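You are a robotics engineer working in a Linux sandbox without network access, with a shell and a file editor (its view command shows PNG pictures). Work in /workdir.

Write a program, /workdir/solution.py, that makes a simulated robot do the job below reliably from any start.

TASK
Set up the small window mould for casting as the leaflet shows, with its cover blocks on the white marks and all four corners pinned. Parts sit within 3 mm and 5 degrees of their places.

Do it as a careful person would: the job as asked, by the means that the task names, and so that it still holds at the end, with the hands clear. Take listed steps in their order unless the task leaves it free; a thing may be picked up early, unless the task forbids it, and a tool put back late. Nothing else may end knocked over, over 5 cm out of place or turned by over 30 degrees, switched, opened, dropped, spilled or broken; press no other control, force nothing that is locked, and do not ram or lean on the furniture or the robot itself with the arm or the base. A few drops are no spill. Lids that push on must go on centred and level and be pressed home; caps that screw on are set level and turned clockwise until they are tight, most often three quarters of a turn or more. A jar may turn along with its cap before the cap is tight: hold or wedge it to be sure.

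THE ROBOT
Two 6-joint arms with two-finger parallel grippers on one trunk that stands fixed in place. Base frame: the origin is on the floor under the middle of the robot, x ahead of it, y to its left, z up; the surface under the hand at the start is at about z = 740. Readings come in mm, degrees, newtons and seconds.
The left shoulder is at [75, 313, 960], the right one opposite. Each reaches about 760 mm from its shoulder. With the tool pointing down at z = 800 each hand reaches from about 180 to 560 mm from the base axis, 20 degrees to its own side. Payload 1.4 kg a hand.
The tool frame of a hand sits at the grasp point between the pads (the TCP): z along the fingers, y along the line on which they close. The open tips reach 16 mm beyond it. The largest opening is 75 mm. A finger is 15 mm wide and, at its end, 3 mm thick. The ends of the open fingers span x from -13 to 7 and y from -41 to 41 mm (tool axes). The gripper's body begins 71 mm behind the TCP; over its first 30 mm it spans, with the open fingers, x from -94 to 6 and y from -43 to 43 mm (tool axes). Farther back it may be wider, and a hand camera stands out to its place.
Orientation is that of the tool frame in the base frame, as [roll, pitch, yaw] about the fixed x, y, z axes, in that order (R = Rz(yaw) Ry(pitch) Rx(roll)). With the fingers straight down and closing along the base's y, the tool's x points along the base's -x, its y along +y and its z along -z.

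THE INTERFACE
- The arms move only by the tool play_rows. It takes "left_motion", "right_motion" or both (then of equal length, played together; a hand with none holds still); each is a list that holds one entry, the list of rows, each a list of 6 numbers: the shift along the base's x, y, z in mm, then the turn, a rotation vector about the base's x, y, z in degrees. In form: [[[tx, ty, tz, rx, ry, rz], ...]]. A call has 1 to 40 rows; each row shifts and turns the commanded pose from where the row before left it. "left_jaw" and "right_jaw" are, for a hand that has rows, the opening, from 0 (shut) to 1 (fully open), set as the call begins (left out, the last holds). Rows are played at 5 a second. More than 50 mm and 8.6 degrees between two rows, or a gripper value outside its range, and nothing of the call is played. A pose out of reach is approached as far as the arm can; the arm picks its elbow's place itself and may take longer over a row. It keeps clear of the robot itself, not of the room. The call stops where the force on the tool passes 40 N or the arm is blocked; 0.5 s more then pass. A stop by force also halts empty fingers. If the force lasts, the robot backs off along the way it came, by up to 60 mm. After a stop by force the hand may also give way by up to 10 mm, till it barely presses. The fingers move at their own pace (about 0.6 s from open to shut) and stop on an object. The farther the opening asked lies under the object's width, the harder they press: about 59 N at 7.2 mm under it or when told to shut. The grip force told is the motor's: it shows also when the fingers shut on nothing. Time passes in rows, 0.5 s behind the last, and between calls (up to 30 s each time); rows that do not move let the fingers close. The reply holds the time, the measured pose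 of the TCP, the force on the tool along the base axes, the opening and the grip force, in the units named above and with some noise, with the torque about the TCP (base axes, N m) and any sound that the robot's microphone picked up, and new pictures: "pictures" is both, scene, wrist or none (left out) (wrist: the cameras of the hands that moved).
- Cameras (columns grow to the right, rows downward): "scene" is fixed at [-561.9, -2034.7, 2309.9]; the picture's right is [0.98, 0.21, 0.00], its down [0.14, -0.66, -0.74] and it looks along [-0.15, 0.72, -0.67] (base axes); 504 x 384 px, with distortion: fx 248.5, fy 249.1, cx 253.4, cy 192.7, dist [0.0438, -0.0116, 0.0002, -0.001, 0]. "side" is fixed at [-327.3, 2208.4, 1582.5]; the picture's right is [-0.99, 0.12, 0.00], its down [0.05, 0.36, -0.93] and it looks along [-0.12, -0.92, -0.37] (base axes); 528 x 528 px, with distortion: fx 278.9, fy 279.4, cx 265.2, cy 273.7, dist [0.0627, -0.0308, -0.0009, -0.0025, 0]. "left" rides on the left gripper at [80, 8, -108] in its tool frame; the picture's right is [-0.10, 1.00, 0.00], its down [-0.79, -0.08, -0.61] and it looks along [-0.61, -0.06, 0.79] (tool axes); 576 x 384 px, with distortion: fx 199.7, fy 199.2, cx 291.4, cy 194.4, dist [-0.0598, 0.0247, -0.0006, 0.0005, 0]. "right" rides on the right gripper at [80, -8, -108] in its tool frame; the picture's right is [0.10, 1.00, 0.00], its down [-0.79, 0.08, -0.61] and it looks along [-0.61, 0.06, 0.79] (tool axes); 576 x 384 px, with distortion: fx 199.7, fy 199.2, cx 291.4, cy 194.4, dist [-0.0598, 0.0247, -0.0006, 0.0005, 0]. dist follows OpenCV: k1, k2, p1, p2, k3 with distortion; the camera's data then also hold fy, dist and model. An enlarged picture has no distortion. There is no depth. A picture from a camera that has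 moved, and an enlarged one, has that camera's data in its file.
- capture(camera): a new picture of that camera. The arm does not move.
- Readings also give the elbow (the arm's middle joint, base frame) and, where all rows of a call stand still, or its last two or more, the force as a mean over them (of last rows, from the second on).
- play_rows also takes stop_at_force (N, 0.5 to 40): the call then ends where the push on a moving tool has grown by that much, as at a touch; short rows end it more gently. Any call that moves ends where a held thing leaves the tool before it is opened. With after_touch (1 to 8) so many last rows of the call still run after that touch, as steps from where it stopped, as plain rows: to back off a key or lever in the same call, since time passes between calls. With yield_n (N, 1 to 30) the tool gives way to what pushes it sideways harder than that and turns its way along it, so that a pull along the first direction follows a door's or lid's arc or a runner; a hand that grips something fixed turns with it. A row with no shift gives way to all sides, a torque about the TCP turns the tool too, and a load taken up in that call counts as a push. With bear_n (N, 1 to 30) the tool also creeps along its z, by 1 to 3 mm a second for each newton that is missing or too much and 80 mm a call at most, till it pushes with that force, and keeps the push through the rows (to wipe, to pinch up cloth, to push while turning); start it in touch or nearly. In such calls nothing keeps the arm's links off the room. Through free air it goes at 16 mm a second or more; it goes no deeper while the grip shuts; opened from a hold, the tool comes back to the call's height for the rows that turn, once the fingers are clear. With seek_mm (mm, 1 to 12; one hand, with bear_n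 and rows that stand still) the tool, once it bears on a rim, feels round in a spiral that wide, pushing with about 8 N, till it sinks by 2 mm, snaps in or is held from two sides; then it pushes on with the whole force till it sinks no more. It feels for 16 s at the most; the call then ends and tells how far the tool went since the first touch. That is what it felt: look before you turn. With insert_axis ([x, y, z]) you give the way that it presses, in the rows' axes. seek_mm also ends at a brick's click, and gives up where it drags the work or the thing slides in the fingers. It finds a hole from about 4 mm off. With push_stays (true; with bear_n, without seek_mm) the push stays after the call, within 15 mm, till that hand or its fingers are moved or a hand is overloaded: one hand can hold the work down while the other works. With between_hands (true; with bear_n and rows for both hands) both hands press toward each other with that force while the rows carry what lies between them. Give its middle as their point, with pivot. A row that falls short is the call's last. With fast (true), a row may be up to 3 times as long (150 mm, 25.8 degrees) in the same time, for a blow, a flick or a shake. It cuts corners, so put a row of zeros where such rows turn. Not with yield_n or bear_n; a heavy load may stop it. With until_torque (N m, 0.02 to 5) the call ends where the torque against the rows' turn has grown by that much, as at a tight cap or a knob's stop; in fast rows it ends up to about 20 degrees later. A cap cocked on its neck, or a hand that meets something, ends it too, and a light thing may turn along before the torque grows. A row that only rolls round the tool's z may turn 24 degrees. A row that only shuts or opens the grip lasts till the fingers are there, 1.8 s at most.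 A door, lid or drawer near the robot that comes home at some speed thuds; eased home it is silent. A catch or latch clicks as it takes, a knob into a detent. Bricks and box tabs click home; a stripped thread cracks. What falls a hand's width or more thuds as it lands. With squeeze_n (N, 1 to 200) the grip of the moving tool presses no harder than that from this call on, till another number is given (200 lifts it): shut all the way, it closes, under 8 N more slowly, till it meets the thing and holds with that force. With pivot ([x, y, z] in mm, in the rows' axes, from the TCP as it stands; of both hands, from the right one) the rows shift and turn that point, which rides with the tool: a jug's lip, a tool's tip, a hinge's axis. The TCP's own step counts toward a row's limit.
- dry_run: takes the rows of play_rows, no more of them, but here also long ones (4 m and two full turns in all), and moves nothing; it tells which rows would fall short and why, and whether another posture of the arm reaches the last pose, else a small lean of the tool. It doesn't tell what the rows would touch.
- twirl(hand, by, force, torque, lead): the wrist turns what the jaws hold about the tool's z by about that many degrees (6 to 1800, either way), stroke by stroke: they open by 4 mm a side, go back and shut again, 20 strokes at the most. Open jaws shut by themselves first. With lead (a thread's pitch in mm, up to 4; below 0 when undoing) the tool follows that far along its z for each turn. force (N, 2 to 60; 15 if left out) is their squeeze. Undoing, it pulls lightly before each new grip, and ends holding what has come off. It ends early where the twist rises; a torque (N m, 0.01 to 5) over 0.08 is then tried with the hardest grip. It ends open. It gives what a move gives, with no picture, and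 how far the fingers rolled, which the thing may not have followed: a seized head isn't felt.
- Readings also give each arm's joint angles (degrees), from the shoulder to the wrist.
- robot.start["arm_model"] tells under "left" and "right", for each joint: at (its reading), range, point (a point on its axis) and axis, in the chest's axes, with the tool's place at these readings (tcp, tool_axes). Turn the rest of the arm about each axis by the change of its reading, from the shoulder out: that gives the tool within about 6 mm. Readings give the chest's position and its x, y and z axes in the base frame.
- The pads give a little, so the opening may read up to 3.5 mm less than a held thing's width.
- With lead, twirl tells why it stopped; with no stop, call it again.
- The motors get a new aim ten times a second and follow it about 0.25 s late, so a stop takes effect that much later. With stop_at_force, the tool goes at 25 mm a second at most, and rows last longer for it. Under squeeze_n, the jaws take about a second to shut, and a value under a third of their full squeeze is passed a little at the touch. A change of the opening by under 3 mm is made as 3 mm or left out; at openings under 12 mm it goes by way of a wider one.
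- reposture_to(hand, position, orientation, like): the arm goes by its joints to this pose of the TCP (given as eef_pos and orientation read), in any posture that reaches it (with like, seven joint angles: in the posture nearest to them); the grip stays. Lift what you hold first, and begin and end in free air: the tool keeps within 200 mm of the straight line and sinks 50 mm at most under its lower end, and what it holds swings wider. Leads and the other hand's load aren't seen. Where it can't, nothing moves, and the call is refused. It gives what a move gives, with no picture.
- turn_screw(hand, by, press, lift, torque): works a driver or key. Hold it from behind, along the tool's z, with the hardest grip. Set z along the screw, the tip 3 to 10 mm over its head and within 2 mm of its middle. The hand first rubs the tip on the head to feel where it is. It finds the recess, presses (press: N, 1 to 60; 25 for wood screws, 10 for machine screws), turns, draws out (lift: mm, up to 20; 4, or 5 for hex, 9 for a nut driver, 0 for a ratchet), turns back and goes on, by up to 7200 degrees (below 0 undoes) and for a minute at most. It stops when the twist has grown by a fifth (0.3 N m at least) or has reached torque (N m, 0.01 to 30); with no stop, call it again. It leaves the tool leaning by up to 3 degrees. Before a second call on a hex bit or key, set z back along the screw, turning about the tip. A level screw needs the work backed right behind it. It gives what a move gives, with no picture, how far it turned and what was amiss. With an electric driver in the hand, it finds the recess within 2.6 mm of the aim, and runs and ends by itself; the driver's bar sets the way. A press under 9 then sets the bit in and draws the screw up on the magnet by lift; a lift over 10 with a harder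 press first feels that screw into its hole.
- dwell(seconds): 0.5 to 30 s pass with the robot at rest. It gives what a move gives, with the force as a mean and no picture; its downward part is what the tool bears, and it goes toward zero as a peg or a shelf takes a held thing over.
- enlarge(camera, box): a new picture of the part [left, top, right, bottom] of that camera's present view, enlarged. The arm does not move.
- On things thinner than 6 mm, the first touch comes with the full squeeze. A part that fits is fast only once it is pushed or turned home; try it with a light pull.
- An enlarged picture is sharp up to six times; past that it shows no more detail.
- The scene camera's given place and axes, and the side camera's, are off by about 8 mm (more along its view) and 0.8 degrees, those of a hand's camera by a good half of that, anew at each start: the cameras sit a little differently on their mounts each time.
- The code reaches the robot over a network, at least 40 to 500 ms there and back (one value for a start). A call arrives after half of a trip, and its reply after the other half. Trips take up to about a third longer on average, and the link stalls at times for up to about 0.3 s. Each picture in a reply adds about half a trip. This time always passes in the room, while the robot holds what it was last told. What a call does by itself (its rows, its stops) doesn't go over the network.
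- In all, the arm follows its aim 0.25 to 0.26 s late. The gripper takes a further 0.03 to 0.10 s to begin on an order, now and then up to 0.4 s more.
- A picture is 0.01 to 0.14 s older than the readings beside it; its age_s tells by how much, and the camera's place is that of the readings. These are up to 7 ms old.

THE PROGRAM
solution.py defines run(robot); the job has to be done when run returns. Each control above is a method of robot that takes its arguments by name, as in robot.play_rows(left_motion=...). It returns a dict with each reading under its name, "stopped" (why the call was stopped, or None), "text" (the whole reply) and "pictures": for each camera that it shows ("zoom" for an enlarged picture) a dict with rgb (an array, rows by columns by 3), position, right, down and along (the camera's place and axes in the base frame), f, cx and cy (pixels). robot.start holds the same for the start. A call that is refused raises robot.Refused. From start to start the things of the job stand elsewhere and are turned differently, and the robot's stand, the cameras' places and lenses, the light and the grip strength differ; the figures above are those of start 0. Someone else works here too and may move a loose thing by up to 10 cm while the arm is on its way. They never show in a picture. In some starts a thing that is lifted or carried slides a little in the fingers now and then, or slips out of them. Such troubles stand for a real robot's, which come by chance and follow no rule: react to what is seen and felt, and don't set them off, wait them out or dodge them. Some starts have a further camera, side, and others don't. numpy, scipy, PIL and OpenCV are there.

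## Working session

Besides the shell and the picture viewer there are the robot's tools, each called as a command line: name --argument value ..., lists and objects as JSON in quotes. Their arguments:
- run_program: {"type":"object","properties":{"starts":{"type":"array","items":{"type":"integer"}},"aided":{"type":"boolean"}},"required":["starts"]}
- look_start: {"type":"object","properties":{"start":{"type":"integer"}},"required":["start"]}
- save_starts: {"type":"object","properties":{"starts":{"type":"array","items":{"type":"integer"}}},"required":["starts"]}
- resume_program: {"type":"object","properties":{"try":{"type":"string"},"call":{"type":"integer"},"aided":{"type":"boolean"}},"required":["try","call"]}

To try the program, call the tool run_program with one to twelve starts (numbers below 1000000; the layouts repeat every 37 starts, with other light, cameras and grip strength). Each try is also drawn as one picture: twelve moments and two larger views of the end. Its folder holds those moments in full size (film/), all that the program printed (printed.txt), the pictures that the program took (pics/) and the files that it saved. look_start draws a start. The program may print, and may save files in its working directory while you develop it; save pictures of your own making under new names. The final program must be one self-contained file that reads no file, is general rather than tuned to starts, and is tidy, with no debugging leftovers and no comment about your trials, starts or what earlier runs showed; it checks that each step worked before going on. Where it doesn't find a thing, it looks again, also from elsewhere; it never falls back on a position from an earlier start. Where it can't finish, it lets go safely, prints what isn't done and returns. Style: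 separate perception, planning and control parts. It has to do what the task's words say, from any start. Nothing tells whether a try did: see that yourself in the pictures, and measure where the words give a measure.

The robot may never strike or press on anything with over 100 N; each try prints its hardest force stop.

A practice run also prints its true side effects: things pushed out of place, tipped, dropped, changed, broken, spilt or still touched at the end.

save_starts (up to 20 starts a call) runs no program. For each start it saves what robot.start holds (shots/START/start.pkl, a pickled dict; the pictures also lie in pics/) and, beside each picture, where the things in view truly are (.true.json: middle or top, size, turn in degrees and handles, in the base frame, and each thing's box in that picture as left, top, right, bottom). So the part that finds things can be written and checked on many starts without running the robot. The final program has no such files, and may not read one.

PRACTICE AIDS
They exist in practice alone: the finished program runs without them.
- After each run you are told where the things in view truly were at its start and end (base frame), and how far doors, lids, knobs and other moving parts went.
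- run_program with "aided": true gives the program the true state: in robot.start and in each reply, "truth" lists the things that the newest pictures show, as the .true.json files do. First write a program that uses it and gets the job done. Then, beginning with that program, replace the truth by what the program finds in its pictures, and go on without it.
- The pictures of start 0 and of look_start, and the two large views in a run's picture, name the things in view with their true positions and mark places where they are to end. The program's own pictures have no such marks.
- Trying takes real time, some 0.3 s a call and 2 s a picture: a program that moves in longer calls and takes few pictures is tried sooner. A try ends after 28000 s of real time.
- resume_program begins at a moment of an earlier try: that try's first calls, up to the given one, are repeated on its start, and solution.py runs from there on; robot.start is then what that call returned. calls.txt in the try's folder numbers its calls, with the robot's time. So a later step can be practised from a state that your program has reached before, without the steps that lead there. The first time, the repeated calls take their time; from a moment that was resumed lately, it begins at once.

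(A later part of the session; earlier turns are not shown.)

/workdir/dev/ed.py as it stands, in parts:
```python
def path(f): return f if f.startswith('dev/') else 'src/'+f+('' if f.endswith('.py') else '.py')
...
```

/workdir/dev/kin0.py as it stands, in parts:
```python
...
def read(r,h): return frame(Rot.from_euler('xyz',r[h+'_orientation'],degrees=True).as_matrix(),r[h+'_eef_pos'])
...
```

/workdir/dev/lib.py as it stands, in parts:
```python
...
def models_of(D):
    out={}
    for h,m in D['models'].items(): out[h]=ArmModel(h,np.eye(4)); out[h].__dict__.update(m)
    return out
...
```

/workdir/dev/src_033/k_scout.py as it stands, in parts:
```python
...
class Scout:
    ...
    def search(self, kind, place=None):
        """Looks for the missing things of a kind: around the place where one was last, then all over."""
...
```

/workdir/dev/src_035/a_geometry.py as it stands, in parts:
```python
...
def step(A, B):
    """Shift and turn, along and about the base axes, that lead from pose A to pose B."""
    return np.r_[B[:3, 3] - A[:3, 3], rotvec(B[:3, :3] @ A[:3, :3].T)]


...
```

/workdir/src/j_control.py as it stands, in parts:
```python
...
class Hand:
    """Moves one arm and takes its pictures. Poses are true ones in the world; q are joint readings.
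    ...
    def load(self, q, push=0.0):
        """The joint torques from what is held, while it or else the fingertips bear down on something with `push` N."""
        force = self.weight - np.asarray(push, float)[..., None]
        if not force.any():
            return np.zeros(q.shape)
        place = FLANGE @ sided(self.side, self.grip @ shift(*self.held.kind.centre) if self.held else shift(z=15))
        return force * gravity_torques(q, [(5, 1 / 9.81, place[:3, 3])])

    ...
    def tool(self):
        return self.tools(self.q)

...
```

```bash
cd /workdir; pkill -f mem.log; awk 'NR%12==1' /tmp/mem.log | cut -c1-150 | head -14; B=1 python dev/s.py 037 | cut -c1-170 | head -150
```

```text
08:46:04 Mem: 3984 318 3512 13 383 3666 0.61 0.35 0.30 1/124 9727 19372 python3.13 12624 process_api 5300 bash
08:49:05 Mem: 3984 2685 1054 13 474 1298 4.45 1.81 0.85 9/159 9905 354368 python3.13 352144 python3.13 351056 python3.13
08:52:08 Mem: 3984 2672 1137 13 405 1312 5.23 4.04 1.93 1/158 10013 352272 python3.13 350852 python3.13 350388 python3.13
08:55:08 Mem: 3984 2663 1126 13 426 1321 0.65 2.44 1.68 2/160 10124 353932 python3.13 353468 python3.13 350516 python3.13
08:58:09 Mem: 3984 2675 1080 13 462 1308 2.75 2.32 1.75 2/160 10232 353068 python3.13 351560 python3.13 350560 python3.13
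09:01:10 Mem: 3984 2710 1024 13 485 1274 2.99 2.56 1.94 3/159 10341 376692 python3.13 353568 python3.13 352356 python3.13
09:04:11 Mem: 3984 2706 1018 13 497 1278 1.85 2.21 1.91 3/158 10449 376152 python3.13 364096 python3.13 353640 python3.13
09:07:12 Mem: 3984 2180 1519 13 523 1804 1.91 2.08 1.91 2/151 10577 410452 python3.13 375248 python3.13 352376 python3.13
09:10:12 Mem: 3984 2359 1345 13 519 1625 1.39 1.81 1.84 2/150 10686 409984 python3.13 400256 python3.13 395916 python3.13
09:13:13 Mem: 3984 2316 1388 13 520 1668 0.94 1.48 1.72 2/150 10794 414648 python3.13 411480 python3.13 399780 python3.13
09:16:13 Mem: 3984 1636 2045 13 545 2348 0.61 1.16 1.55 1/144 10923 408120 python3.13 399780 python3.13 377340 python3.13
09:19:14 Mem: 3984 1020 2675 13 531 2963 0.67 0.97 1.41 1/136 11040 409568 python3.13 351840 python3.13 19372 python3.13
09:22:14 Mem: 3984 720 3061 13 445 3264 0.10 0.59 1.18 2/131 11168 409980 python3.13 19372 python3.13 15836 python3.13
== start1
75 block r9.8 [-80 -491]0>[-23 -6]0 stage OFF[2.2 -2.1 0] [3 0.2] err[0.2 -0.1 0.5]
98 block l4.4 [-21 -8]6>[92 100]6 OFF[2.4 0.3 0] [2.4 0.2] err[-0.1 0.3 0.5]
  a cover block is off its place
154 block r4.7 [112 -486]24>[-92 100]24 OFF[2.3 1.2 0] [2.6 0.3] err[-0.2 0.2 0.5]
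  a cover block is off its place
211 block r13.1 [250 -462]48>[6 1]48 stage F[0.1 1.9 3.8] ok
269 block r20.1* [253 -297]38>[8 11]38 stage
  a cover block is not where it was
   stock cover block [((254.0), (-297.0), (0.9), (0.56)), ((138.0), (-178.0), (0.6), (0.69))
   IDENT 293 cover block at [253 -298 3] z-axis [0 0 1] err[0.3 -0.7 0.5] yaw0 tilt0
296 block r19.6* [251 -299]38>[3 3]38 stage
  a cover block is not where it was
   stock cover block [((393.0), (-223.0), (0.79), (0.66)), ((256.0), (-298.0), (0.85), (0.25
   IDENT 321 no cover block at [394 -222 -7]
   IDENT 327 cover block at [256 -297 3] z-axis [-0 -0 1] err[-0.5 0 0.5] yaw0 tilt0
330 block r22.5* [257 -296]48>[7 -23]48 stage
  a cover block is not where it was
   stock cover block [((101.0), (-184.0), (0.71), (0.71)), ((417.0), (-230.0), (0.63), (0.69
   IDENT 352 no cover block at [101 -184 10]
   IDENT 358 no cover block at [415 -225 2]
   IDENT 361 no cover block at [127 -180 5]
   stock cover block [((134.0), (-173.0), (0.52), (0.67)), ((382.0), (-225.0), (0.65), (0.35
   IDENT 370 no cover block at [134 -173 -5]
   IDENT 376 no cover block at [381 -223 -2]
   IDENT 379 no cover block at [417 -230 10]
   stock cover block [((258.0), (-300.0), (0.87), (-0.08))] FALLEN
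   IDENT 419 cover block at [262 -299 3] z-axis [0 0 1] err[0.2 0.1 0.5] yaw0 tilt0
422 block r25.1* [262 -299]48>[9 1]48 stage
  a pose is out of the right arm's reach
432 block r27.6* [263 -300]48>[4 -1]48 stage
  a pose is out of the right arm's reach
442 block r28.1* [261 -299]48>[6 4]48 stage
  a pose is out of the right arm's reach
452 block r29.6* [261 -299]48>[-17 -6]48 stage
  a pose is out of the right arm's reach
462 block r25.9* [260 -300]38>[-5 13]38 stage
  the right arm stopped: stopped in row 26 (right hand): the force on the tool passed its limit at 40 N (the readings are from after the stop); the commanded pose is now 
  EXC RuntimeError('dev limit') ['run:2635', 'run:2512', 'finish:2497', 'work:2467']
  calls 472 t 1571.0 cpu 312 placed 3
== start2
77 block r11.5 [60 -330]0>[-13 5]0 stage OFF[-0.2 2 0] [2 0.2]
207 block r4.4 [232 -456]6>[92 -100]6 OFF[1.1 1.7 0.1] [2 0.2]
  a cover block is off its place
273 rod l5.8 [-59 -384]30>[92 0]15 OFF[-0.5 -27 -0.9] [27 0]
  a ribbed rod is off its place
  REVIEW 342 cover block True [-0.9 -0.9 0] [1.3 0.4]
  REVIEW 345 cover block True [-0.9 0.3 0] [0.9 0.6]
354 rod r4.4 [-59 -422]15>[-92 0]0 OFF[1.1 -22.7 0.1] [22.7 0.3]
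  a ribbed rod is off its place
  REVIEW 418 cover block True [1.5 -0.1 0] [1.5 0.4]
  REVIEW 421 cover block True [1.4 -1.5 0] [2.1 0.2]
460 bar l3.9 [-89 -271]6>[0 66]6 OFF[2.9 -0.5 0.1] [2.9 0]
  a grille bar is off its place
561 bar r3.9 [-86 -310]0>[0 -66]0 OFF[-2.4 0.5 0] [2.4 0]
  a grille bar is off its place
741 short l7.9 [-10 283]6>[180 27]6 stage
  the left arm stopped: stopped in row 6 (left hand): the held thing left the tool; the commanded pose is now the measured one
   stock short wall [((9.0), (293.0), (0.99), (0.73)), ((-65.0), (216.0), (0.66), (0.38)), (
   IDENT 768 short wall at [8 294 24] z-axis [-0 -0 1]
  REVIEW 771 cover block True [-1 -0.8 0] [1.3 0.4]
  REVIEW 775 ribbed rod True [1.3 -1.2 -0] [1.4 0.1]
  REVIEW 779 ribbed rod True [-0.5 0.4 0.1] [0.5 0]
877 pin l11.4 [-60 495]0>[210 29]0 stage OFF[7.9 1.6 -0] [7.9 1.7]
938 pin l11.7 [148 516]10>[181 89]10 stage
  a corner pin is not where it was
   stock corner pin [((157.0), (517.0), (0.87), (0.63))] FALLEN
   IDENT 963 corner pin at [154 517 4] z-axis [-0.1 1 -0]
1021 pin l12.2 [311 285]28>[90 -216]28 stage
  a pose is out of the left arm's reach
   IDENT 1049 corner pin at [314 284 4] z-axis [0.8 -0.5 0]
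1049 pin l13.9 [314 284]31>[65 -214]28 stage OFF[2 -0.1 0] [2 0.6]
1113 pin l13.5 [355 266]31>[214 -29]28 stage
  a pose is out of the left arm's reach
  calls 1181 t 3496.1 cpu 328 placed 19
== start3
159 block r5.3 [199 -272]24>[92 -100]24 OFF[1.3 1.5 0] [2 0.4]
192 rod r4.8 [-55 -418]28>[92 0]24 OFF[-1.6 2.1 -0.1] [2.2 0.2]
  a ribbed rod is off its place
  REVIEW 254 cover block True [0.2 -0.9 -0] [1 0.4]
  REVIEW 258 cover block True [-0.9 1.1 0] [1.4 0.5]
  REVIEW 293 cover block True [1.2 0.1 -0] [1.2 0.7]
  REVIEW 297 cover block True [2.6 0.3 0.1] [2.6 0.4]
420 frame l8.5 [261 45]42>[0 0]42 F[0.8 -1.2 6.1]
  SHORTROW 461 left hand out of reach, approached as far as the arm can: row 1 (row 1: the arm would meet the robot's body; short by 4.0 mm and 1.0 degrees) [('left', [32
  the left arm stopped: it does not get any farther
  SHORTROW 462 left hand out of reach, approached as far as the arm can: row 1 (row 1: the arm would meet the robot's body; short by 6.0 mm and 1.0 degrees) [('left', [32
  the left arm stopped: it does not get any farther
  SHORTROW 463 left hand out of reach, approached as far as the arm can: row 1 (row 1: the arm would meet the robot's body; short by 6.0 mm and 1.0 degrees) [('left', [32
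  the left arm stopped: it does not get any farther
  SHORTROW 464 left hand out of reach, approached as far as the arm can: row 1 (row 1: the arm would meet the robot's body; short by 5.0 mm and 1.0 degrees) [('left', [32
  the left arm stopped: it does not get any farther
  SHORTROW 465 left hand out of reach, approached as far as the arm can: row 1 (row 1: the arm would meet the robot's body; short by 6.0 mm and 1.0 degrees) [('left', [32
  the left arm stopped: it does not get any farther
  SHORTROW 466 left hand out of reach, approached as far as the arm can: row 1 (row 1: the arm would meet the robot's body; short by 6.0 mm and 1.0 degrees) [('left', [32
  the left arm stopped: it does not get any farther
  SHORTROW 467 left hand out of reach, approached as far as the arm can: row 1 (row 1: the arm would meet the robot's body; short by 6.0 mm and 1.0 degrees) [('left', [32
  the left arm stopped: it does not get any farther
  SHORTROW 468 left hand out of reach, approached as far as the arm can: row 1 (row 1: the arm would meet the robot's body; short by 7.0 mm and 1.0 degrees) [('left', [32
  the left arm stopped: it does not get any farther
  SHORTROW 469 left hand out of reach, approached as far as the arm can: row 1 (row 1: the arm would meet the robot's body; short by 6.0 mm and 1.0 degrees) [('left', [32
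  the left arm stopped: it does not get any farther
  REVIEW 476 ribbed rod True [1.9 -0.7 -0] [1.2 0.4]
  REVIEW 484 grille bar True [-1 0.3 -0] [1 0.2]
  REVIEW 493 grille bar True [1.5 0 -0.1] [1.5 0.3]
  REVIEW 502 grille bar True [-0.4 -0.2 0.1] [0.4 0.3]
569 long l3.3 [9 435]6>[-118 0]6
  the left arm stopped: stopped in row 6 (left hand): the held thing left the tool; the commanded pose is now the measured one
   stock long wall [((2.0), (432.0), (0.89), (0.51)), ((4.0), (442.0), (0.74), (0.54)), ((1.
   IDENT 596 long wall at [2 431 15] z-axis [0 0 1]
633 short l7.9 [-41 320]0>[-177 -44]0 stage OFF[2.6 0.6 0.1] [2.7 0.2]
727 pin l12.1 [252 359]34>[-36 282]34 stage OFF[3.3 -2.8 0.1] [3.7 0.7]
749 pin l5.4 [-33 280]38>[128 -164]52
  the left arm stopped: stopped in row 10 (left hand): the held thing left the tool; the commanded pose is now the measured one
   stock corner pin [((37.0), (203.0), (0.87), (0.76)), ((145.0), (276.0), (0.73), (0.88)), 
   IDENT 775 corner pin at [36 204 4] z-axis [0.3 -1 -0]
  REVIEW 784 ribbed rod True [-0.5 -1.9 -0] [1.9 0.3]
784 pin l13.1 [36 204]18>[88 295]10 stage F[-0.3 1 3.4] ok
809 pin l5.8 [87 296]43>[128 164]48
  the left arm stopped: stopped in row 15 (left hand): the held thing left the tool; the commanded pose is now the measured one
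  EXC RuntimeError('dev limit') ['run:2635', 'run:2512', 'finish:2497', 'work:2467']
  calls 820 t 2616.0 cpu 296 placed 15
== start7
235 rod l5.0 [-67 -391]35>[92 0]23
  a ribbed rod is not where it was
   stock ribbed rod [((-36.0), (-386.0), (0.83), (0.65))] FALLEN
   IDENT 263 ribbed rod at [-36 -387 13] z-axis [-0 -0 1] err[39.6 7.3 -0.8] yaw-0 tilt0
268 rod l5.2 [-36 -390]30>[92 0]0 OFF[0.8 -22.6 0.1] [22.6 0.2] err[0.3 7.4 0.6]
  a ribbed rod is off its place
  REVIEW 334 cover block True [0.5 0.9 0] [1 0.6]
  REVIEW 337 cover block True [-0.8 0.6 0] [1 0.3]
342 rod r4.4 [-65 -430]15>[-92 0]0 OFF[1.1 -4 0.2] [4 0.3] err[0.6 0 0.7]
  a ribbed rod is off its place
  REVIEW 402 cover block True [0.5 0.7 0] [0.9 0.4]
  REVIEW 406 cover block True [-1.1 -1.7 0] [2 0.7]
415 bar l3.9 [-98 -244]0>[0 22]0 F[1.2 -0.2 4] F[0.6 -0.6 3.8] OFF[-4.4 0 0] [4.4 0] err[1.6 0 0.4]
  a grille bar is off its place
458 bar r3.9 [-6 22]6>[0 22]6 F[-0.6 0.7 5.3] F[0.7 0.4 3.9] ok
501 bar r3.9 [-79 -279]0>[0 66]15 OFF[-13.5 -0.2 -0] [13.5 0.1] err[1.5 -0.2 0.4]
  a grille bar is off its place
530 bar l4.2 [-15 66]18>[0 66]18 OFF[2.9 -0.3 0] [2.9 0.1] err[-0.1 -0.3 0.4]
  a grille bar is off its place
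616 bar r4.6 [-77 -356]18>[0 -22]23 OFF[-6.2 -0.4 -0] [6.2 0.1] err[0.8 -0.4 0.4]
  a grille bar is off its place
674 frame r5.0 [264 -109]30>[0 0]30
  a core frame is not where it was
   stock core frame [((275.0), (-26.0), (0.92), (0.64))] FALLEN
   IDENT 695 core frame at [277 -24 5] z-axis [-0 -0 1] err[1.4 1.3 -0.3] yaw1 tilt0
854 short l3.2 [-9 293]0>[0 158]0 OFF[1.1 -1.3 -1.6] [2 0.5] err[1.1 -0.3 -2.1]
959 pin l5.4 [326 154]47>[-128 164]44
```

```bash
cd /workdir; B=1 python dev/s.py 037 7 8 10 11 19| cut -c1-150 | grep -v "REVIEW.*True" | tail -n +25 | head -130
```

```text
  a corner pin is not where it was
   stock corner pin [((-128.0), (164.0), (0.96), (0.57)), ((-210.0), (160.0), (0.64), (0.87)
   IDENT 1004 corner pin at [-127 163 54] z-axis [0 0 1] err[1 -1.5 -2.5] yaw12 tilt0
  calls 1036 t 3114.5 cpu 229 placed 19
== start8
555 pin l5.7 [-77 472]42>[-128 -164]48
  a corner pin is not where it was
   stock corner pin [((-92.0), (481.0), (0.8), (0.88))] FALLEN
   IDENT 579 corner pin at [-91 481 4] z-axis [0.9 -0.5 -0] err[-354 129.9 -0.1] yaw3 tilt91
579 pin l7.2 [-91 481]42>[-128 -164]48
  a corner pin is not where it was
   stock corner pin [((-106.0), (489.0), (0.78), (0.88))] FALLEN
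   IDENT 603 corner pin at [-108 488 4] z-axis [0.9 -0.5 -0] err[-370.8 136.5 -0.1] yaw-45 tilt91
603 pin l8.7 [-108 488]42>[-128 -164]48
  a corner pin is not where it was
   stock corner pin [((-130.0), (490.0), (0.96), (0.95))] FALLEN
   IDENT 627 corner pin at [-129 490 4] z-axis [1 0 -0] err[-337 304.9 -0.1] yaw-82 tilt91
627 pin l10.3 [-129 490]38>[-128 -164]52
  a corner pin does not go into its place
   IDENT 706 corner pin at [-129 491 4] z-axis [1 0.1 -0] err[-0.9 1.3 -0.1] yaw-85 tilt91
750 pin l15.3 [187 182]10>[-49 319]10 stage OFF[-0.9 -2.6 0] [2.1 1.1] err[0 -0.7 0.1]
843 pin l17.8 [337 131]48>[86 458]40 stage
  the left arm stopped: stopped in row 38 (left hand): the held thing left the tool; the commanded pose is now the measured one
   stock corner pin [((109.0), (443.0), (0.82), (0.93))] FALLEN
   IDENT 869 corner pin at [109 443 4] z-axis [-0.3 1 -0] err[0.3 -0.9 -0.1] yaw47 tilt91
  calls 902 t 2527.4 cpu 225 placed 19
== start10
75 block r9.7 [164 -311]6>[-17 1]6 stage OFF[0 3.9 0.1] [3.9 0.1] err[0.4 -0.1 0.6]
129 block r10.9 [178 -377]6>[-1 -11]6 stage F[1.3 1.2 4] ok
179 block r11.1 [226 -305]18>[0 15]18 stage OFF[0.8 -2.8 -0] [2.9 0.5] err[0.1 0.3 0.5]
227 block r5.6 [266 -475]24>[92 -100]24 OFF[3.6 -1 0.1] [3.7 0.2] err[0.1 0 0.6]
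  a cover block is off its place
  REVIEW 369 cover block False [3 0.2 -0] [3 0.3]
437 rod l5.8 [-175 -66]15>[-92 0]15 OFF[0.9 2 -0] [2.1 0.4] err[0.4 0 0.5]
  a ribbed rod is off its place
  REVIEW 494 cover block False [-0.3 -2.9 0] [2.9 0.4]
507 rod r11.9 [-92 1]15>[19 -203]0 stage OFF[-2.9 -0.6 -0] [2.9 0.3] err[0.1 0.1 -0.2]
813 long l3.3 [-1 415]6>[118 0]6 F[0.3 -1.3 9.5] F[3.2 0.5 16.2] ok
905 short l3.8 [168 24]6>[-0 -158]6 OFF[-0.5 1.9 -0.5] [2 0.2] err[-0.5 -0.1 -1]
998 pin l11.5 [196 178]10>[48 258]10 stage OFF[1.7 4.6 0] [4.1 2] err[0.8 -0.5 0.2]
1054 pin l11.6 [75 522]10>[-106 -226]10 stage F[1.2 -1.9 5] OFF[4 2.1 -0.1] [4.4 1.4] err[0.6 -0.3 -0.1]
  calls 1152 t 3378.2 cpu 225 placed 19
== start11
184 block r10.8 [260 -150]42>[10 7]42 stage OFF[-0.1 3.1 0.2] [3.1 0.4] err[0.2 -0.7 0.7]
237 block r19.8* [345 -204]53>[22 4]53 stage
  a cover block is not where it was
   stock cover block [((366.0), (-186.0), (0.82), (0.69)), ((390.0), (-241.0), (0.64), (0.66
   IDENT 262 cover block at [365 -186 3] z-axis [-0 0 1] err[0.5 1.9 0.5] yaw-0 tilt0
265 block r28.1* [365 -188]56>[118 -216]56 stage
  the right arm stopped: stopped in row 15 (right hand): the force on the tool passed its limit at 40 N (the readings are from after the stop); the co
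277 block r29.2* [363 -188]56>[91 -227]56 stage
  a cover block is not where it was
   stock cover block [((390.0), (-238.0), (0.62), (0.63)), ((368.0), (-188.0), (0.73), (0.31
   IDENT 301 no cover block at [397 -240 3]
   IDENT 307 cover block at [372 -188 3] z-axis [-0 -0 1] err[-1.3 1.1 0.5] yaw0 tilt0
310 block r30.1* [371 -189]58>[81 -221]58 stage
  a cover block is not where it was
   stock cover block [((381.0), (-187.0), (0.79), (0.34))] FALLEN
   IDENT 335 cover block at [378 -188 3] z-axis [-0 0 1] err[-0.7 0.9 0.5] yaw0 tilt0
338 block r31.5* [377 -189]62>[57 -231]62 stage
  a cover block is not where it was
   stock cover block [((383.0), (-190.0), (0.74), (0.35)), ((405.0), (-243.0), (0.64), (0.37
   IDENT 363 cover block at [387 -188 3] z-axis [-0 0 1] err[0.3 0.4 0.5] yaw-0 tilt0
  no cover block can be taken to its place
   stock cover block [] FALLEN
   stock cover block [] FALLEN
   stock cover block [] FALLEN
   stock cover block [((-215.0), (-551.0), (0.55), (0.7))] FALLEN
   IDENT 452 no cover block at [-215 -551 8]
  EXC RuntimeError('dev limit') ['run:2635', 'run:2512', 'finish:2497', 'work:2467']
  calls 452 t 1525.5 cpu 242 placed 3
== start19
229 rod l6.0 [-24 -412]50>[92 0]24
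  a ribbed rod is not where it was
   stock ribbed rod [((-28.0), (-414.0), (0.87), (0.44))] FALLEN
   IDENT 256 ribbed rod at [-26 -415 18] z-axis [0 -0 1] err[-2.4 -0.4 4.3] yaw0 tilt0
261 rod l6.1 [-27 -414]44>[92 0]6
  a ribbed rod is not where it was
   stock ribbed rod [((-26.0), (-416.0), (0.97), (0.14))] FALLEN
   IDENT 288 ribbed rod at [-25 -415 14] z-axis [-0 -0 1] err[-0.5 0 -0.2] yaw0 tilt0
489 frame l6.7 [255 0]36>[0 0]36 F[-0.4 -0.6 3.7] ok
538 long l3.4 [-10 347]24>[118 0]24
  the left arm stopped: stopped in row 3 (left hand): the force on the tool passed its limit at 40 N (the readings are from after the stop); the comma
614 short l7.9 [-29 229]0>[-179 -2]0 stage OFF[1.8 1.4 0.2] [2.3 0.1] err[0.4 0 -0.3]
644 short r3.2 [-177 -1]6>[-0 -158]6 OFF[0.4 2.8 -0.6] [2.9 0.2] err[-0.6 0.8 -1.1]
  a short wall is off its place
743 pin l5.6 [144 230]42>[-128 -164]48
  a corner pin is not where it was
   stock corner pin [((148.0), (215.0), (0.92), (0.63)), ((327.0), (307.0), (0.71), (0.83)),
   IDENT 767 corner pin at [147 214 4] z-axis [-0.9 0.5 -0] err[-71.7 45.7 -0.1] yaw-6 tilt91
767 pin l13.7 [80 420]10>[19 403]10 stage F[2.4 1.6 3.2] OFF[5.6 0.4 0.4] [5 0.4] err[-1.2 -1.6 0.3]
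872 pin l13.3 [229 172]18>[3 208]18 stage F[1.4 -0.5 2.9] ok
931 pin l23.1* [333 305]53>[219 124]17 stage
  a corner pin is not where it was
   stock corner pin [((339.0), (305.0), (0.8), (0.56))] FALLEN
   IDENT 955 corner pin at [340 305 4] z-axis [-0.4 -0.9 -0] err[216.6 150.5 -42.1] yaw-87 tilt0
958 pin l24.3* [339 304]56>[217 70]19 stage
  a corner pin is not where it was
   stock corner pin [((372.0), (286.0), (0.94), (0.85))] FALLEN
   IDENT 982 corner pin at [370 287 4] z-axis [-0.6 -0.8 -0] err[-2.2 -0.7 -0.1] yaw-40 tilt91
  no corner pin can be taken to its place
   stock corner pin [((373.0), (287.0), (0.87), (0.57))] FALLEN
   IDENT 996 corner pin at [372 287 4] z-axis [-0.6 -0.8 -0] err[-0.4 -0.5 -0.1] yaw14 tilt91
  no corner pin can be taken to its place
  EXC RuntimeError('dev limit') ['run:2635', 'run:2512', 'finish:2497', 'work:2467']
  calls 996 t 3220.6 cpu 280 placed 18
```

```bash
cd /workdir; sed -n '/^MOVE 555/,/^MOVE 750/p' runs/037_start8/log.txt | grep -v "^    look" | cut -c1-175 | head -75; cat dev/v3.py | head -30
```

```text
MOVE 555 corner pin left risk5.7 [-77. 472.] lean42 -> [-128. -164.] lean48 goal grip[ 4.3  0.  19. ] askew0
    settle 558 x1 [-0.9  0.1 -1.1 -0.1  0.2  0.2]
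      measure n256 sup0.79 sc68 d[0.4 1.5 0.1 0.2 0.3 0. ] sig[0.8 0.8 0.3] cam[ 0.2 -0.4 -0.6] err[-339.3  122.7   -0. ] yaw-40 tilt91
    settle 561 x1 [-0.3 -0.8 -1.1  0.   0.  -0. ]
a corner pin is not where it was
STATE 565 cpu 144
  stock corner pin [((-92.0), (481.0), (0.8), (0.88))] FALLEN
      measure n233 sup0.90 sc77 d[ 3.4  0.9 -3.7 -0.1  0.7 -2.7] sig[0.9 0.6 1.7] cam[-0.1  0.2  0.4] err[-295.8  301.4   -4.1] yaw66 tilt91
      measure n248 sup0.90 sc80 d[-2.3 -0.4  3.7 -1.3  0.3 -0. ] sig[0.8 0.8 1.1] cam[ 1.2  0.4 -0.3] err[-354.   130.    -0.4] yaw3 tilt91
  IDENT 579 corner pin at [-91. 481.   4.] z-axis [ 0.9 -0.5 -0. ] err[-354.   129.9   -0.1] yaw3 tilt91
MOVE 579 corner pin left risk7.2 [-91. 481.] lean42 -> [-128. -164.] lean48 goal grip[ 4.3  0.  19. ] askew0
    settle 582 x1 [ 0.1  0.3  0.7 -0.1 -0.1  0. ]
      measure n256 sup0.79 sc75 d[-0.4 -0.2  0.   0.2  0.4 -0.2] sig[0.8 0.7 0.3] cam[ 0.3 -0.2 -0.3] err[-354.4  129.7   -0.1] yaw-33 tilt91
    settle 585 x1 [ 0.2  0.4 -0.6  0.  -0.  -0. ]
a corner pin is not where it was
STATE 589 cpu 151
  stock corner pin [((-106.0), (489.0), (0.78), (0.88))] FALLEN
      measure n204 sup0.78 sc57 d[-2.6 -0.4  0.4  1.1  2.9 -1.4] sig[1.  1.2 1.9] cam[ 0.5 -0.   0. ] err[-372.1  136.6   -2.1] yaw-55 tilt91
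      measure n291 sup0.88 sc101 d[ 1.2 -0.4  2.1  1.1  2.5 -1.9] sig[0.9 0.9 1. ] cam[-0.6 -0.  -0.2] err[-370.7  136.5    0.5] yaw-45 tilt91
  IDENT 603 corner pin at [-108.  488.    4.] z-axis [ 0.9 -0.5 -0. ] err[-370.8  136.5   -0.1] yaw-45 tilt91
MOVE 603 corner pin left risk8.7 [-108.  488.] lean42 -> [-128. -164.] lean48 goal grip[ 4.3  0.  19. ] askew0
    settle 606 x1 [-1.  -0.7 -0.3  0.1  0.   0. ]
      measure n256 sup0.84 sc74 d[ 0.8 -0.4  0.   0.2  0.5  1.6] sig[0.8 0.7 0.3] cam[ 0.3 -0.2 -0.5] err[-370.1  135.9    0. ] yaw-32 tilt91
    settle 609 x1 [-0.2  0.3 -0.5 -0.   0.1  0.2]
a corner pin is not where it was
STATE 613 cpu 163
  stock corner pin [((-130.0), (490.0), (0.96), (0.95))] FALLEN
      measure n226 sup0.82 sc70 d[ 1.   0.2 -1.  -0.9 -3.   0.6] sig[0.5 0.5 1.7] cam[-0.  -0.1 -0.1] err[-336.8  304.    -0.9] yaw-39 tilt91
      measure n246 sup0.92 sc92 d[ 0.3 -0.2 -0.8  0.6  2.5 -2.4] sig[0.8 0.6 1. ] cam[-0.4  0.3  0.2] err[-336.5  304.2   -1.2] yaw-82 tilt91
  IDENT 627 corner pin at [-129.  490.    4.] z-axis [ 1.  0. -0.] err[-337.   304.9   -0.1] yaw-82 tilt91
MOVE 627 corner pin left risk10.3 [-129.  490.] lean38 -> [-128. -164.] lean52 goal grip[ 4.6  0.  18.7] askew0
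    settle 630 x1 [ 0.9  0.2  0.6  0.  -0.1 -0.2]
      measure n259 sup0.83 sc79 d[ 0.2  0.1  0.  -0.   0.5  2. ] sig[0.7 0.7 0.3] cam[ 0.4  0.  -0.3] err[-392.8  133.6   -0. ] yaw-1 tilt91
    settle 633 x1 [ 0.5 -0.9 -1.1  0.1 -0.   0. ]
  picked 636 opening 15.8
    settle 639 x2 [-0.1  1.  -0.6  0.   0.1  0. ]
      measure n199 sup0.99 sc86 d[ 0.5  0.2 -0.9  1.3 -0.7  0. ] sig[0.1 0.6 0.1] cam[ 0.  0. -0.] err[-380.  -518.7   84. ] yaw82 tilt91
    settle 643 x2 [-0.2 -0.2 -0.3 -0.   0.   0. ]
    settle 645 x2 [-0.  -0.1  0.8 -0.   0.1  0.1]
    settle 649 x1 [-0.5 -0.3 -0.1  0.  -0.  -0.1]
      measure n198 sup0.98 sc85 d[-0.1  0.4  0.2  0.3  0.1  0. ] sig[0.1 0.7 0.1] cam[ 0. -0. -0.] err[-380.9 -518.2   84.5] yaw82 tilt91
      measure n132 sup0.89 sc47 d[-0.  -1.3 -0.5 -0.1  0.1 -0.1] sig[0.4 0.4 0.6] cam[-0. -0.  0.] err[ 0.  -0.5 -0.1] yaw-64 tilt0
    settle 657 x2 [ 0.2 -0.1  1.  -0.1 -0.2  0. ]
    settle 658 x1 [ 0.2  0.1 -0.3 -0.  -0.   0.1]
    settle 662 x1 [-0.1 -0.   0.3  0.1  0.1 -0.1]
      measure n198 sup0.98 sc86 d[-0.2 -0.2  0.3  1.6 -0.   0. ] sig[0.1 0.7 0.1] cam[0. 0. 0.] err[ 0.5 -0.2  1.1] yaw-64 tilt0
      measure n150 sup0.89 sc53 d[ 0.2  0.7 -0.7 -1.2  0.1  0.7] sig[0.1 0.8 0.8] cam[-0.  -0.1  0.1] err[-0.4  0.3  0.4] yaw-63 tilt0
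    settle 670 x2 [ 0.3 -0.3  0.6 -0.  -0.1  0.1]
    settle 672 x2 [-0.5  0.1 -0.3 -0.  -0.1  0. ]
    settle 676 x1 [-0.3 -1.1  1.  -0.1 -0.1  0. ]
      measure n198 sup0.97 sc85 d[-0.2 -0.7  0.7  1.3  0.1  0.1] sig[0.1 0.7 0.1] cam[-0. -0. -0.] err[0.3 0.2 0.8] yaw-63 tilt1
      measure n160 sup0.92 sc57 d[ 0.2  0.1 -0.1 -0.9  0.2  0.2] sig[0.2 1.  1. ] cam[-0. -0.  0.] err[0.4 0.1 0.7] yaw-63 tilt1
    settle 684 x2 [-0.2 -0.2  0.8 -0.1 -0.  -0.1]
    settle 687 x3 [ 0.2 -0.9  0.3 -0.1 -0.1  0.1]
a corner pin does not go into its place
RECOVER 689 [('corner pin', False, 15.8), (None, False, 30.2)]
    settle 693 x2 [-0.5 -0.1  0.7 -0.   0.2 -0.1]
    settle 695 x1 [-0.1 -0.5  0.1 -0.2  0.1 -0. ]
  lower 698 True [ 0.4  0.2 -0.8  0.   0.   0.1]
      measure n242 sup0.89 sc87 d[ 1.2  1.3 -1.1  2.1  5.1  1.8] sig[1.4 1.1 1.4] cam[0.  0.2 0.1] err[-391.7  134.8   -0.3] yaw-30 tilt91
      measure n230 sup0.90 sc79 d[-1.1 -0.7  1.2 -2.5 -2.6 -1.3] sig[0.8 0.8 1.1] cam[ 0.1  0.4 -0.2] err[-0.9  1.3  0.5] yaw-85 tilt91
  IDENT 706 corner pin at [-129.  491.    4.] z-axis [ 1.   0.1 -0. ] err[-0.9  1.3 -0.1] yaw-85 tilt91
STATE 706 cpu 186
MOVE 706 corner pin left risk11.9 [-129.  491.] lean38 -> [-128. -164.] lean52 goal grip[ 4.6  0.  18.7] askew0
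    settle 709 x1 [ 0.4  0.1 -1.  -0.1 -0.1 -0. ]
      measure n258 sup0.80 sc72 d[ 1.1 -0.4  0.  -0.   0.  -0.6] sig[0.7 0.7 0.3] cam[-0.   0.  -0.1] err[ 0.1  1.  -0.1] yaw-47 tilt91
    settle 712 x1 [-0.4 -0.5 -1.1  0.1  0.  -0.1]
  picked 715 opening 15.8
    settle 718 x2 [-0.6 -1.1  0.8 -0.1  0.  -0.2]
      measure n196 sup0.99 sc86 d[ 0.3  0.5 -0.1  2.5 -0.1  0. ] sig[0.1 0.6 0.1] cam[0. 0. 0.] err[0.5 0.9 1. ] yaw-62 tilt2
    settle 722 x2 [-0.3  0.6 -0.5  0.1  0.   0.1]
    settle 725 x3 [ 0.7 -1.   1.2 -0.3 -0.  -0.1]
    settle 729 x1 [ 0.5 -1.   1.4 -0.1 -0.2  0. ]
      measure n194 sup0.97 sc84 d[0.  0.4 0.1 0.2 0.1 0. ] sig[0.1 0.6 0.1] cam[-0.  0. -0.] err[0.5 1.4 0.6] yaw-62 tilt0
      measure n160 sup0.89 sc56 d[ 0.  -1.1 -0.8 -0.  -0.1 -0.1] sig[0.1 0.7 0.6] cam[-0. -0.  0.] err[ 0.5  0.3 -0.2] yaw-62 tilt0
import sys; sys.path.insert(0,'dev')
from lib import *
ims=[]; W=int(os.environ.get('W',432))
for a in sys.argv[1:]:
    if a.startswith('runs/'): S,D=load2(a)
    else:
        n,_,k=a.partition(':'); L=show_measure(S[int(n)]); L=[L[int(c)] for c in k] if k else L
        ims+=[cv2.resize(i,(W,W*2//3),interpolation=cv2.INTER_AREA) for i in L]
grid(ims,int(os.environ.get('C',3)))
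```

```bash
cd /workdir; cat > dev/q3.py <<'E'
import glob,re,sys,pickle,numpy as np
kind=sys.argv[1]; rows=[]
for d in sorted(glob.glob('runs/03[2-9]_start*')+glob.glob('runs/04*_start*')):
    if d[5:8]<(sys.argv[2] if len(sys.argv)>2 else '0'): continue
    L=open(d+'/log.txt').read().split('MOVE ')[1:]
    for b in L:
        m=re.match(r'(\d+) (\w+ \w+) (\w)\w+ risk(\S+) (\[.*?\]) lean(\d+) -> (\[.*?\]) lean(\d+) (\w+) grip(\[.*?\]) askew(\d)',b)
        if not m or kind not in m[2]: continue
        g=np.array(m[10][1:-1].split(),float); p=re.search(r'picked \d+ opening (\S+)',b); b0=b.split('STATE')[0]
        out='slip' if 'left the tool' in b0 or 'are empty' in b0 else 'ok' if p and 'picked' in b0 else 'reach' if "arm's reach" in b0 else 'MISS' if 'not where' in b0 else 'other'
        rows.append((int(m[11]),round(g[2]),int(m[6]),d[5:].replace('_start','/'),m[1],g,out,p[1] if p and 'picked' in b0 else ''))
import collections
C=collections.defaultdict(list)
for r in rows: C[r[0],r[1],round(r[5][0])].append(f"{r[2]}"+('' if r[6]=='ok' else r[6]+f'({r[3]}:{r[4]})')+(':'+r[7] if r[7] else ''))
for k in sorted(C): print(k,' '.join(C[k]))
E
python dev/q3.py pin
```

```text
(0, 7, 4) 45:16.0
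(0, 10, 4) 47slip(035/15:721):16.2 38:16.5 48slip(037/8:843):15.8
(0, 11, 5) 37MISS(032/0:890) 37:16.3
(0, 11, 6) 10:15.9 10:16.2 10MISS(037/2:938)
(0, 12, -6) 31reach(037/2:1113)
(0, 12, 5) 28:16.3 29:16.4 28:16.6 28reach(037/2:1021) 31:16.4
(0, 12, 6) 25:16.3 20:16.4 0:16.2 20:16.3 0:16.4
(0, 13, -7) 10:16.3 10:16.6
(0, 14, -7) 18:16.5 18:15.8 18:15.9
(0, 14, 6) 18:16.3
(0, 15, -7) 0:16.5 15slip(035/9:1030):15.6 30:16.4
(0, 15, 6) 1:16.3 15:16.2 15reach(035/9:1112)
(0, 16, -7) 10:16.3 10:16.3 10:16.3 10:16.1
(0, 17, -7) 20:15.9 20:16.4
(0, 18, -6) 34MISS(032/6:452) 34MISS(032/6:467) 34MISS(032/6:482) 34MISS(032/6:497) 34MISS(032/6:513) 34MISS(032/6:528) 34MISS(032/6:543) 34MISS(032/6:558) 34MISS(032/6:573) 34MISS(032/6:588) 34MISS(032/6:603) 34MISS(032/6:620) 34MISS(032/6:637) 34MISS(032/6:652) 34MISS(032/6:667) 34MISS(032/6:682) 34MISS(032/6:697) 34MISS(032/6:712) 34:16.2 34:16.3 31:16.3 37:16.1 32:16.2 32:16.3 34:16.3 34:15.9 28:15.8 45:15.5 37:16.2 34:15.8
(0, 18, -1) 8:16.3 8:16.3 9:16.0 8:16.0 8:15.9
(0, 18, 0) 7:16.3 7:16.3 4:16.3
(0, 18, 2) 24:16.3
(0, 18, 5) 40slip(033/3:753) 37:16.2
(0, 19, -6) 38slip(032/0:825):15.6 38:16.1 39:16.2 39:16.2 41:16.1 39:16.3 39:15.9
(0, 19, -5) 45:16.3 50:16.2 50:16.6 45:16.0 41:16.0 42:16.0 47:16.4 43slip(037/3:809) 47:15.8
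(0, 19, 4) 42:15.8 42MISS(033/12:611) 42MISS(037/19:743) 42:15.7 42MISS(037/8:555) 42MISS(037/8:579) 42MISS(037/8:603)
(0, 19, 5) 40:16.2 39:16.3 40:16.3 39:16.0 38slip(037/3:749):16.3 38:15.8 38:15.8
(0, 20, -5) 50:16.0 50:16.3 50:15.9 51:16.2 52:16.3 51:16.6 50:16.0 50:15.8 50:15.8
(0, 21, -1) 4:16.3 7:16.3 9:16.3 6:16.3 7:16.0 8:16.0 5:16.3 6:16.1
(0, 21, 0) 8:16.0
(0, 21, 2) 23slip(033/3:726)
(1, 11, 0) 30:45.1 29:45.0
(1, 19, 16) 40MISS(033/3:790)
(1, 20, 0) 55:15.2
(1, 20, 1) 53MISS(037/19:931) 56MISS(037/19:958)
(1, 20, 14) 50MISS(033/3:861)
(1, 22, -3) 56MISS(035/15:860) 56MISS(035/15:975)
(1, 22, 13) 50MISS(033/3:772)
(1, 24, -4) 20MISS(033/3:816)
```

```bash
cd /workdir; cat > dev/cc.py <<'E'
# python dev/cc.py runs/X from to : per-call data
import sys; sys.path.insert(0,'dev')
from lib import *
np.set_printoptions(precision=1,suppress=True,linewidth=200)
D=pickle.load(open(sys.argv[1]+'/data.pkl','rb')); Ms=models_of(D)
for a,b in zip(sys.argv[2::2],sys.argv[3::2]):
  for c in D['calls']:
    if int(a)<=c['n']<=int(b):
        T=c['tool']; M=Ms[c['side']]; want=c['aim']-c['bias']+c['load']/Hand.STIFFNESS
        lag=step(M.tool(want,c['load']),M.tool(c['q'],c['load']))
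        print(c['n'],c['side'][0],'.'.join(x for x in c['by'] if x in('travel','settle','glide','set_jaw','shoot','close_on','resync','lower','let_go','thread')),'tcp',T[:3,3],'lag',lag,'F',c['force'],'op',c['opening'],'bias',c['bias'],*(['q',c['q']] if os.environ.get('Q') else []))
E
python dev/cc.py runs/037_start8 558 565 582 587 630 636
```

```text
558 l settle.glide tcp [-43.7 449.4  42.3] lag [ 0.9 -0.1  1.2  0.1 -0.2 -0.2] F [0.9, -0.2, -0.3] op 36.0 bias [ 0.  -0.3 -0.1  0.1  0.2 -0. ]
559 l shoot tcp [-43.8 449.5  42.3] lag [ 0.1  0.1  0.3 -0.  -0.1 -0. ] F [0.4, 0.6, -0.3] op 36.0 bias [-0.  -0.1 -0.2  0.2  0.1 -0. ]
561 l settle.glide tcp [-49.6 455.6  34.3] lag [ 0.3  0.8  1.1 -0.1 -0.   0.1] F [1.6, 0.7, -1.0] op 36.0 bias [-0.  -0.1 -0.2  0.2  0.1 -0. ]
562 l glide tcp [-61.7 463.1  17. ] lag [ 1.9 -1.   1.9 -0.  -0.6  0. ] F [0.4, 0.3, 0.9] op 36.0 bias [ 0.  -0.  -0.1  0.1  0.1  0.1]
563 l close_on.set_jaw tcp [-62.4 463.6  18.3] lag [ 1.2 -0.5  3.2  0.2 -0.1 -0.1] F [-0.7, -0.1, 1.1] op 0.0 bias [ 0.  -0.  -0.1  0.1  0.1  0.1]
564 l let_go.set_jaw tcp [-62.3 463.5  18.3] lag [ 1.3 -0.6  3.2  0.2 -0.1 -0.1] F [1.1, 0.7, 0.6] op 36.0 bias [ 0.  -0.  -0.1  0.1  0.1  0.1]
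565 l let_go.glide tcp [-43.  451.   43.8] lag [-0.1  0.8 -0.4  0.2  0.2 -0.1] F [-2.5, -0.3, -0.4] op 36.0 bias [ 0.  -0.  -0.1  0.1  0.1  0.1]
582 l settle.glide tcp [-56.1 463.   40.4] lag [-0.2 -0.2 -0.8  0.1  0.   0. ] F [-0.7, -0.9, -0.8] op 36.0 bias [ 0.  -0.  -0.1  0.1  0.1  0.1]
583 l shoot tcp [-56.  463.   40.4] lag [ 0.  -0.  -0.2  0.  -0.   0. ] F [-1.9, -0.3, -0.6] op 36.0 bias [-0.  -0.1 -0.1  0.1 -0.  -0. ]
585 l settle.glide tcp [-62.6 465.7  33.6] lag [-0.1 -0.4  0.6 -0.1 -0.   0.1] F [-1.4, -1.1, 1.3] op 36.0 bias [-0.  -0.1 -0.1  0.1 -0.  -0. ]
586 l glide tcp [-74.8 473.7  17.5] lag [ 2.3  0.1  2.5 -0.3 -0.3  0.1] F [1.9, 0.1, 1.2] op 36.0 bias [-0.  -0.1 -0.1  0.   0.  -0.1]
587 l close_on.set_jaw tcp [-75.7 473.9  18.1] lag [ 1.4  0.3  3.1 -0.2 -0.   0. ] F [0.4, -0.2, 0.5] op 0.0 bias [-0.  -0.1 -0.1  0.   0.  -0.1]
630 l settle.glide tcp [-93.1 491.8  42.7] lag [-1.  -0.2 -0.6 -0.1  0.   0.2] F [-0.5, 0.2, -0.8] op 36.0 bias [-0.1  0.  -0.  -0.   0.   0.1]
631 l shoot tcp [-93.1 491.8  42.7] lag [-0.2 -0.1 -0.1 -0.   0.   0.2] F [-0.2, -1.3, -0.5] op 36.0 bias [ 0.   0.  -0.2  0.1  0.   0. ]
633 l settle.glide tcp [-98.8 493.7  35.9] lag [-0.5  0.9  1.1 -0.   0.  -0.1] F [1.3, 0.2, -0.2] op 36.0 bias [ 0.   0.  -0.2  0.1  0.   0. ]
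634 l glide tcp [-112.2  490.8   15.2] lag [ 1.2 -0.8 -0.4 -0.   0.  -0.1] F [0.5, 1.2, 0.5] op 36.0 bias [ 0.1  0.1 -0.2 -0.  -0.   0.2]
635 l close_on.set_jaw tcp [-112.1  490.6   15.2] lag [ 1.3 -1.  -0.4 -0.   0.  -0.1] F [-0.1, 0.2, 0.2] op 15.8 bias [ 0.1  0.1 -0.2 -0.  -0.   0.2]
636 l glide tcp [-112.8  490.8   31.1] lag [ 0.6 -0.8 -2.6  0.2 -0.1  0. ] F [-0.8, -0.6, -1.1] op 15.8 bias [ 0.1  0.1 -0.2 -0.  -0.   0.2]
```

```bash
cd /workdir; python dev/q3.py block | tail -12 | cut -c1-400; python dev/cc.py runs/037_start1 272 278 299 305 333 339; sed -n '/^MOVE 269/,/^STATE/p;/^MOVE 296/,/^STATE/p' runs/037_start1/log.txt | cut -c1-170
```

```text
(0, 16, 0) 18:19.6 18:19.4 18MISS(035/3:269) 18:25.9 18:19.6 12:19.6 12:19.6 18:19.6
(0, 16, 1) 24:19.5 24:19.6 24:19.6 24:19.3 24:19.4 24:19.6 36:19.1 24:19.6 24:19.4 24:19.3 24:19.5 24:19.1 24:19.3 24:19.3 24:19.2 24:19.4 24:19.4 24:19.2 24:19.2
(0, 16, 2) 42:25.9 48:25.9 42:26.3 42:25.9
(0, 17, -8) 6:19.1 6:19.1 6:19.1 6:19.1 6:19.2 6:19.2 6:19.2 6:19.4 6:19.1 6:19.1 6:19.1
(0, 18, -12) 0:19.1 0:19.2 0:19.1
(0, 19, -12) 6:19.2
(1, 16, 0) 38MISS(037/1:296) 53MISS(037/11:237)
(1, 18, -1) 63MISS(033/5:225) 63MISS(033/5:245) 63MISS(033/5:265) 63MISS(033/5:283) 63MISS(033/5:301) 63MISS(033/5:319) 63MISS(033/5:339) 63MISS(033/5:359) 63reach(033/5:379) 68MISS(033/5:387)
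(1, 19, 0) 38MISS(037/1:269) 48MISS(037/1:330) 48reach(037/1:422) 48reach(037/1:432) 48reach(037/1:442) 48reach(037/1:452) 38other(037/1:462)
(1, 20, 4) 62MISS(037/11:338)
(1, 21, 2) 56other(037/11:265) 56MISS(037/11:277)
(1, 22, 2) 58MISS(037/11:310)
272 r settle.glide tcp [ 222.6 -298.5   45.7] lag [ 3.1 -1.1  0.4  0.1 -0.3  0.1] F [-4.6, -0.3, 0.1] op 51.6 bias [-0.  -0.  -0.2 -0.  -0.   0. ]
273 r shoot tcp [ 222.6 -298.4   46. ] lag [ 0.7 -0.2  0.4  0.  -0.1  0.1] F [-1.3, -0.1, 0.5] op 51.6 bias [ 0.1 -0.6  0.9 -0.3  0.1  0.1]
275 r settle.glide tcp [ 226.3 -298.6   36.5] lag [-0.1 -0.3 -0.6 -0.2 -0.   0.1] F [6.0, 0.9, -0.7] op 51.6 bias [ 0.1 -0.6  0.9 -0.3  0.1  0.1]
276 r glide tcp [ 242.6 -298.3   18.1] lag [ 1.2 -0.1  0.3  0.1 -0.  -0.2] F [7.5, -0.4, -0.9] op 51.6 bias [ 0.  -0.5  0.6 -0.  -0.   0.3]
277 r close_on.set_jaw tcp [ 240.1 -298.8   16.4] lag [-1.3 -0.6 -1.3  0.   0.3 -0.2] F [0.2, 0.3, 0.0] op 0.0 bias [ 0.  -0.5  0.6 -0.  -0.   0.3]
278 r let_go.set_jaw tcp [ 239.7 -298.7   14.9] lag [-1.7 -0.5 -2.9  0.   0.7 -0.2] F [3.8, -0.8, -0.4] op 51.9 bias [ 0.  -0.5  0.6 -0.  -0.   0.3]
299 r settle.glide tcp [ 219.3 -299.4   45. ] lag [-0.5 -0.3  2.   0.1  0.1 -0.4] F [-2.3, 0.0, -0.8] op 51.9 bias [ 0.  -0.5  0.6 -0.  -0.   0.3]
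300 r shoot tcp [ 219.3 -299.5   44.9] lag [-0.1 -0.1  0.3  0.   0.1 -0.1] F [-2.5, -0.3, -0.8] op 51.9 bias [ 0.1 -0.3  0.6 -0.3 -0.1  0. ]
302 r settle.glide tcp [ 224.4 -297.5   33.2] lag [-2.3  0.9 -1.6  0.   0.2  0.1] F [-5.3, 0.2, -0.4] op 51.9 bias [ 0.1 -0.3  0.6 -0.3 -0.1  0. ]
303 r settle.glide tcp [ 227.6 -298.5   35.4] lag [ 0.9 -0.1  0.6 -0.1  0.1  0.1] F [0.4, 0.0, -1.1] op 51.9 bias [ 0.   0.  -0.3  0.  -0.1  0. ]
304 r glide tcp [ 240.7 -298.1   13.6] lag [-1.   0.1 -1.9  0.  -0.   0.1] F [5.7, -0.7, -1.6] op 51.9 bias [ 0.  -0.2  0.2 -0.3 -0.1  0.1]
305 r close_on.set_jaw tcp [ 238.7 -298.8   10.9] lag [-3.1 -0.6 -4.6  0.   0.7 -0. ] F [5.2, 0.1, -0.9] op 0.0 bias [ 0.  -0.2  0.2 -0.3 -0.1  0.1]
333 r settle.glide tcp [ 225.  -271.    36.2] lag [-0.9 -0.1 -2.6  0.2 -0.1 -0.1] F [-1.2, 0.2, -0.9] op 43.4 bias [ 0.  -0.2  0.2 -0.3 -0.1  0.1]
334 r shoot tcp [ 225.  -271.1   36.2] lag [-0.2 -0.1 -0.5  0.  -0.1 -0. ] F [-0.9, -0.8, 0.0] op 43.4 bias [ 0.  -0.1 -0.5  0.3  0.1 -0. ]
336 r settle.glide tcp [ 235.2 -274.3   38.4] lag [ 2.6  1.3  6.7 -0.  -0.5  0.2] F [3.7, 0.6, -0.8] op 43.4 bias [ 0.  -0.1 -0.5  0.3  0.1 -0. ]
337 r settle.glide tcp [ 230.6 -277.6   29.5] lag [-2.  -2.  -2.1 -0.2  0.5 -0.1] F [3.2, 1.4, -0.6] op 43.4 bias [-0.   0.1  0.2 -0.1  0.1  0.1]
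338 r glide tcp [ 246.1 -287.4   20.6] lag [-0.5 -0.2  5.3  0.1 -0.9 -0.1] F [-4.6, -0.9, 1.3] op 43.4 bias [ 0.1  0.1  0.  -0.2  0.1  0.2]
339 r close_on.set_jaw tcp [ 246.2 -287.2   17.8] lag [-0.4  0.   2.5 -0.  -0.4 -0.1] F [-0.4, -0.3, 0.3] op 0.0 bias [ 0.1  0.1  0.  -0.2  0.1  0.2]
MOVE 269 cover block right risk20.1 [ 253. -297.] lean38 -> [ 8. 11.] lean38 stage grip[-0.2  0.  18.9] askew1
    settle 272 x1 [-3.1  1.1 -0.4 -0.1  0.3 -0.1]
    look 274 r free
      measure n348 sup0.90 sc132 d[ 0.4 -1.  -0.  -0.1  0.1  0.1] sig[0.6 1.1 0.3] cam[-0.1  0.2 -0. ] err[ 0.2 -1.1  0.5] yaw1 tilt0
    settle 275 x1 [ 0.1  0.3  0.6  0.3  0.1 -0.1]
a cover block is not where it was
STATE 279 cpu 88
MOVE 296 cover block right risk19.6 [ 251. -299.] lean38 -> [3. 3.] lean38 stage grip[-0.2  0.  15.9] askew1
    settle 299 x1 [ 0.5  0.3 -2.  -0.1 -0.1  0.4]
    look 301 r free
      measure n349 sup0.94 sc136 d[ 0.4  0.7 -0.  -0.1  0.2 -0. ] sig[0.6 1.1 0.3] cam[-0.1 -0.   0. ] err[-1.3 -1.2  0.5] yaw0 tilt0
    settle 303 x2 [-0.9  0.2 -0.6  0.1 -0.1 -0.1]
a cover block is not where it was
STATE 307 cpu 119
```

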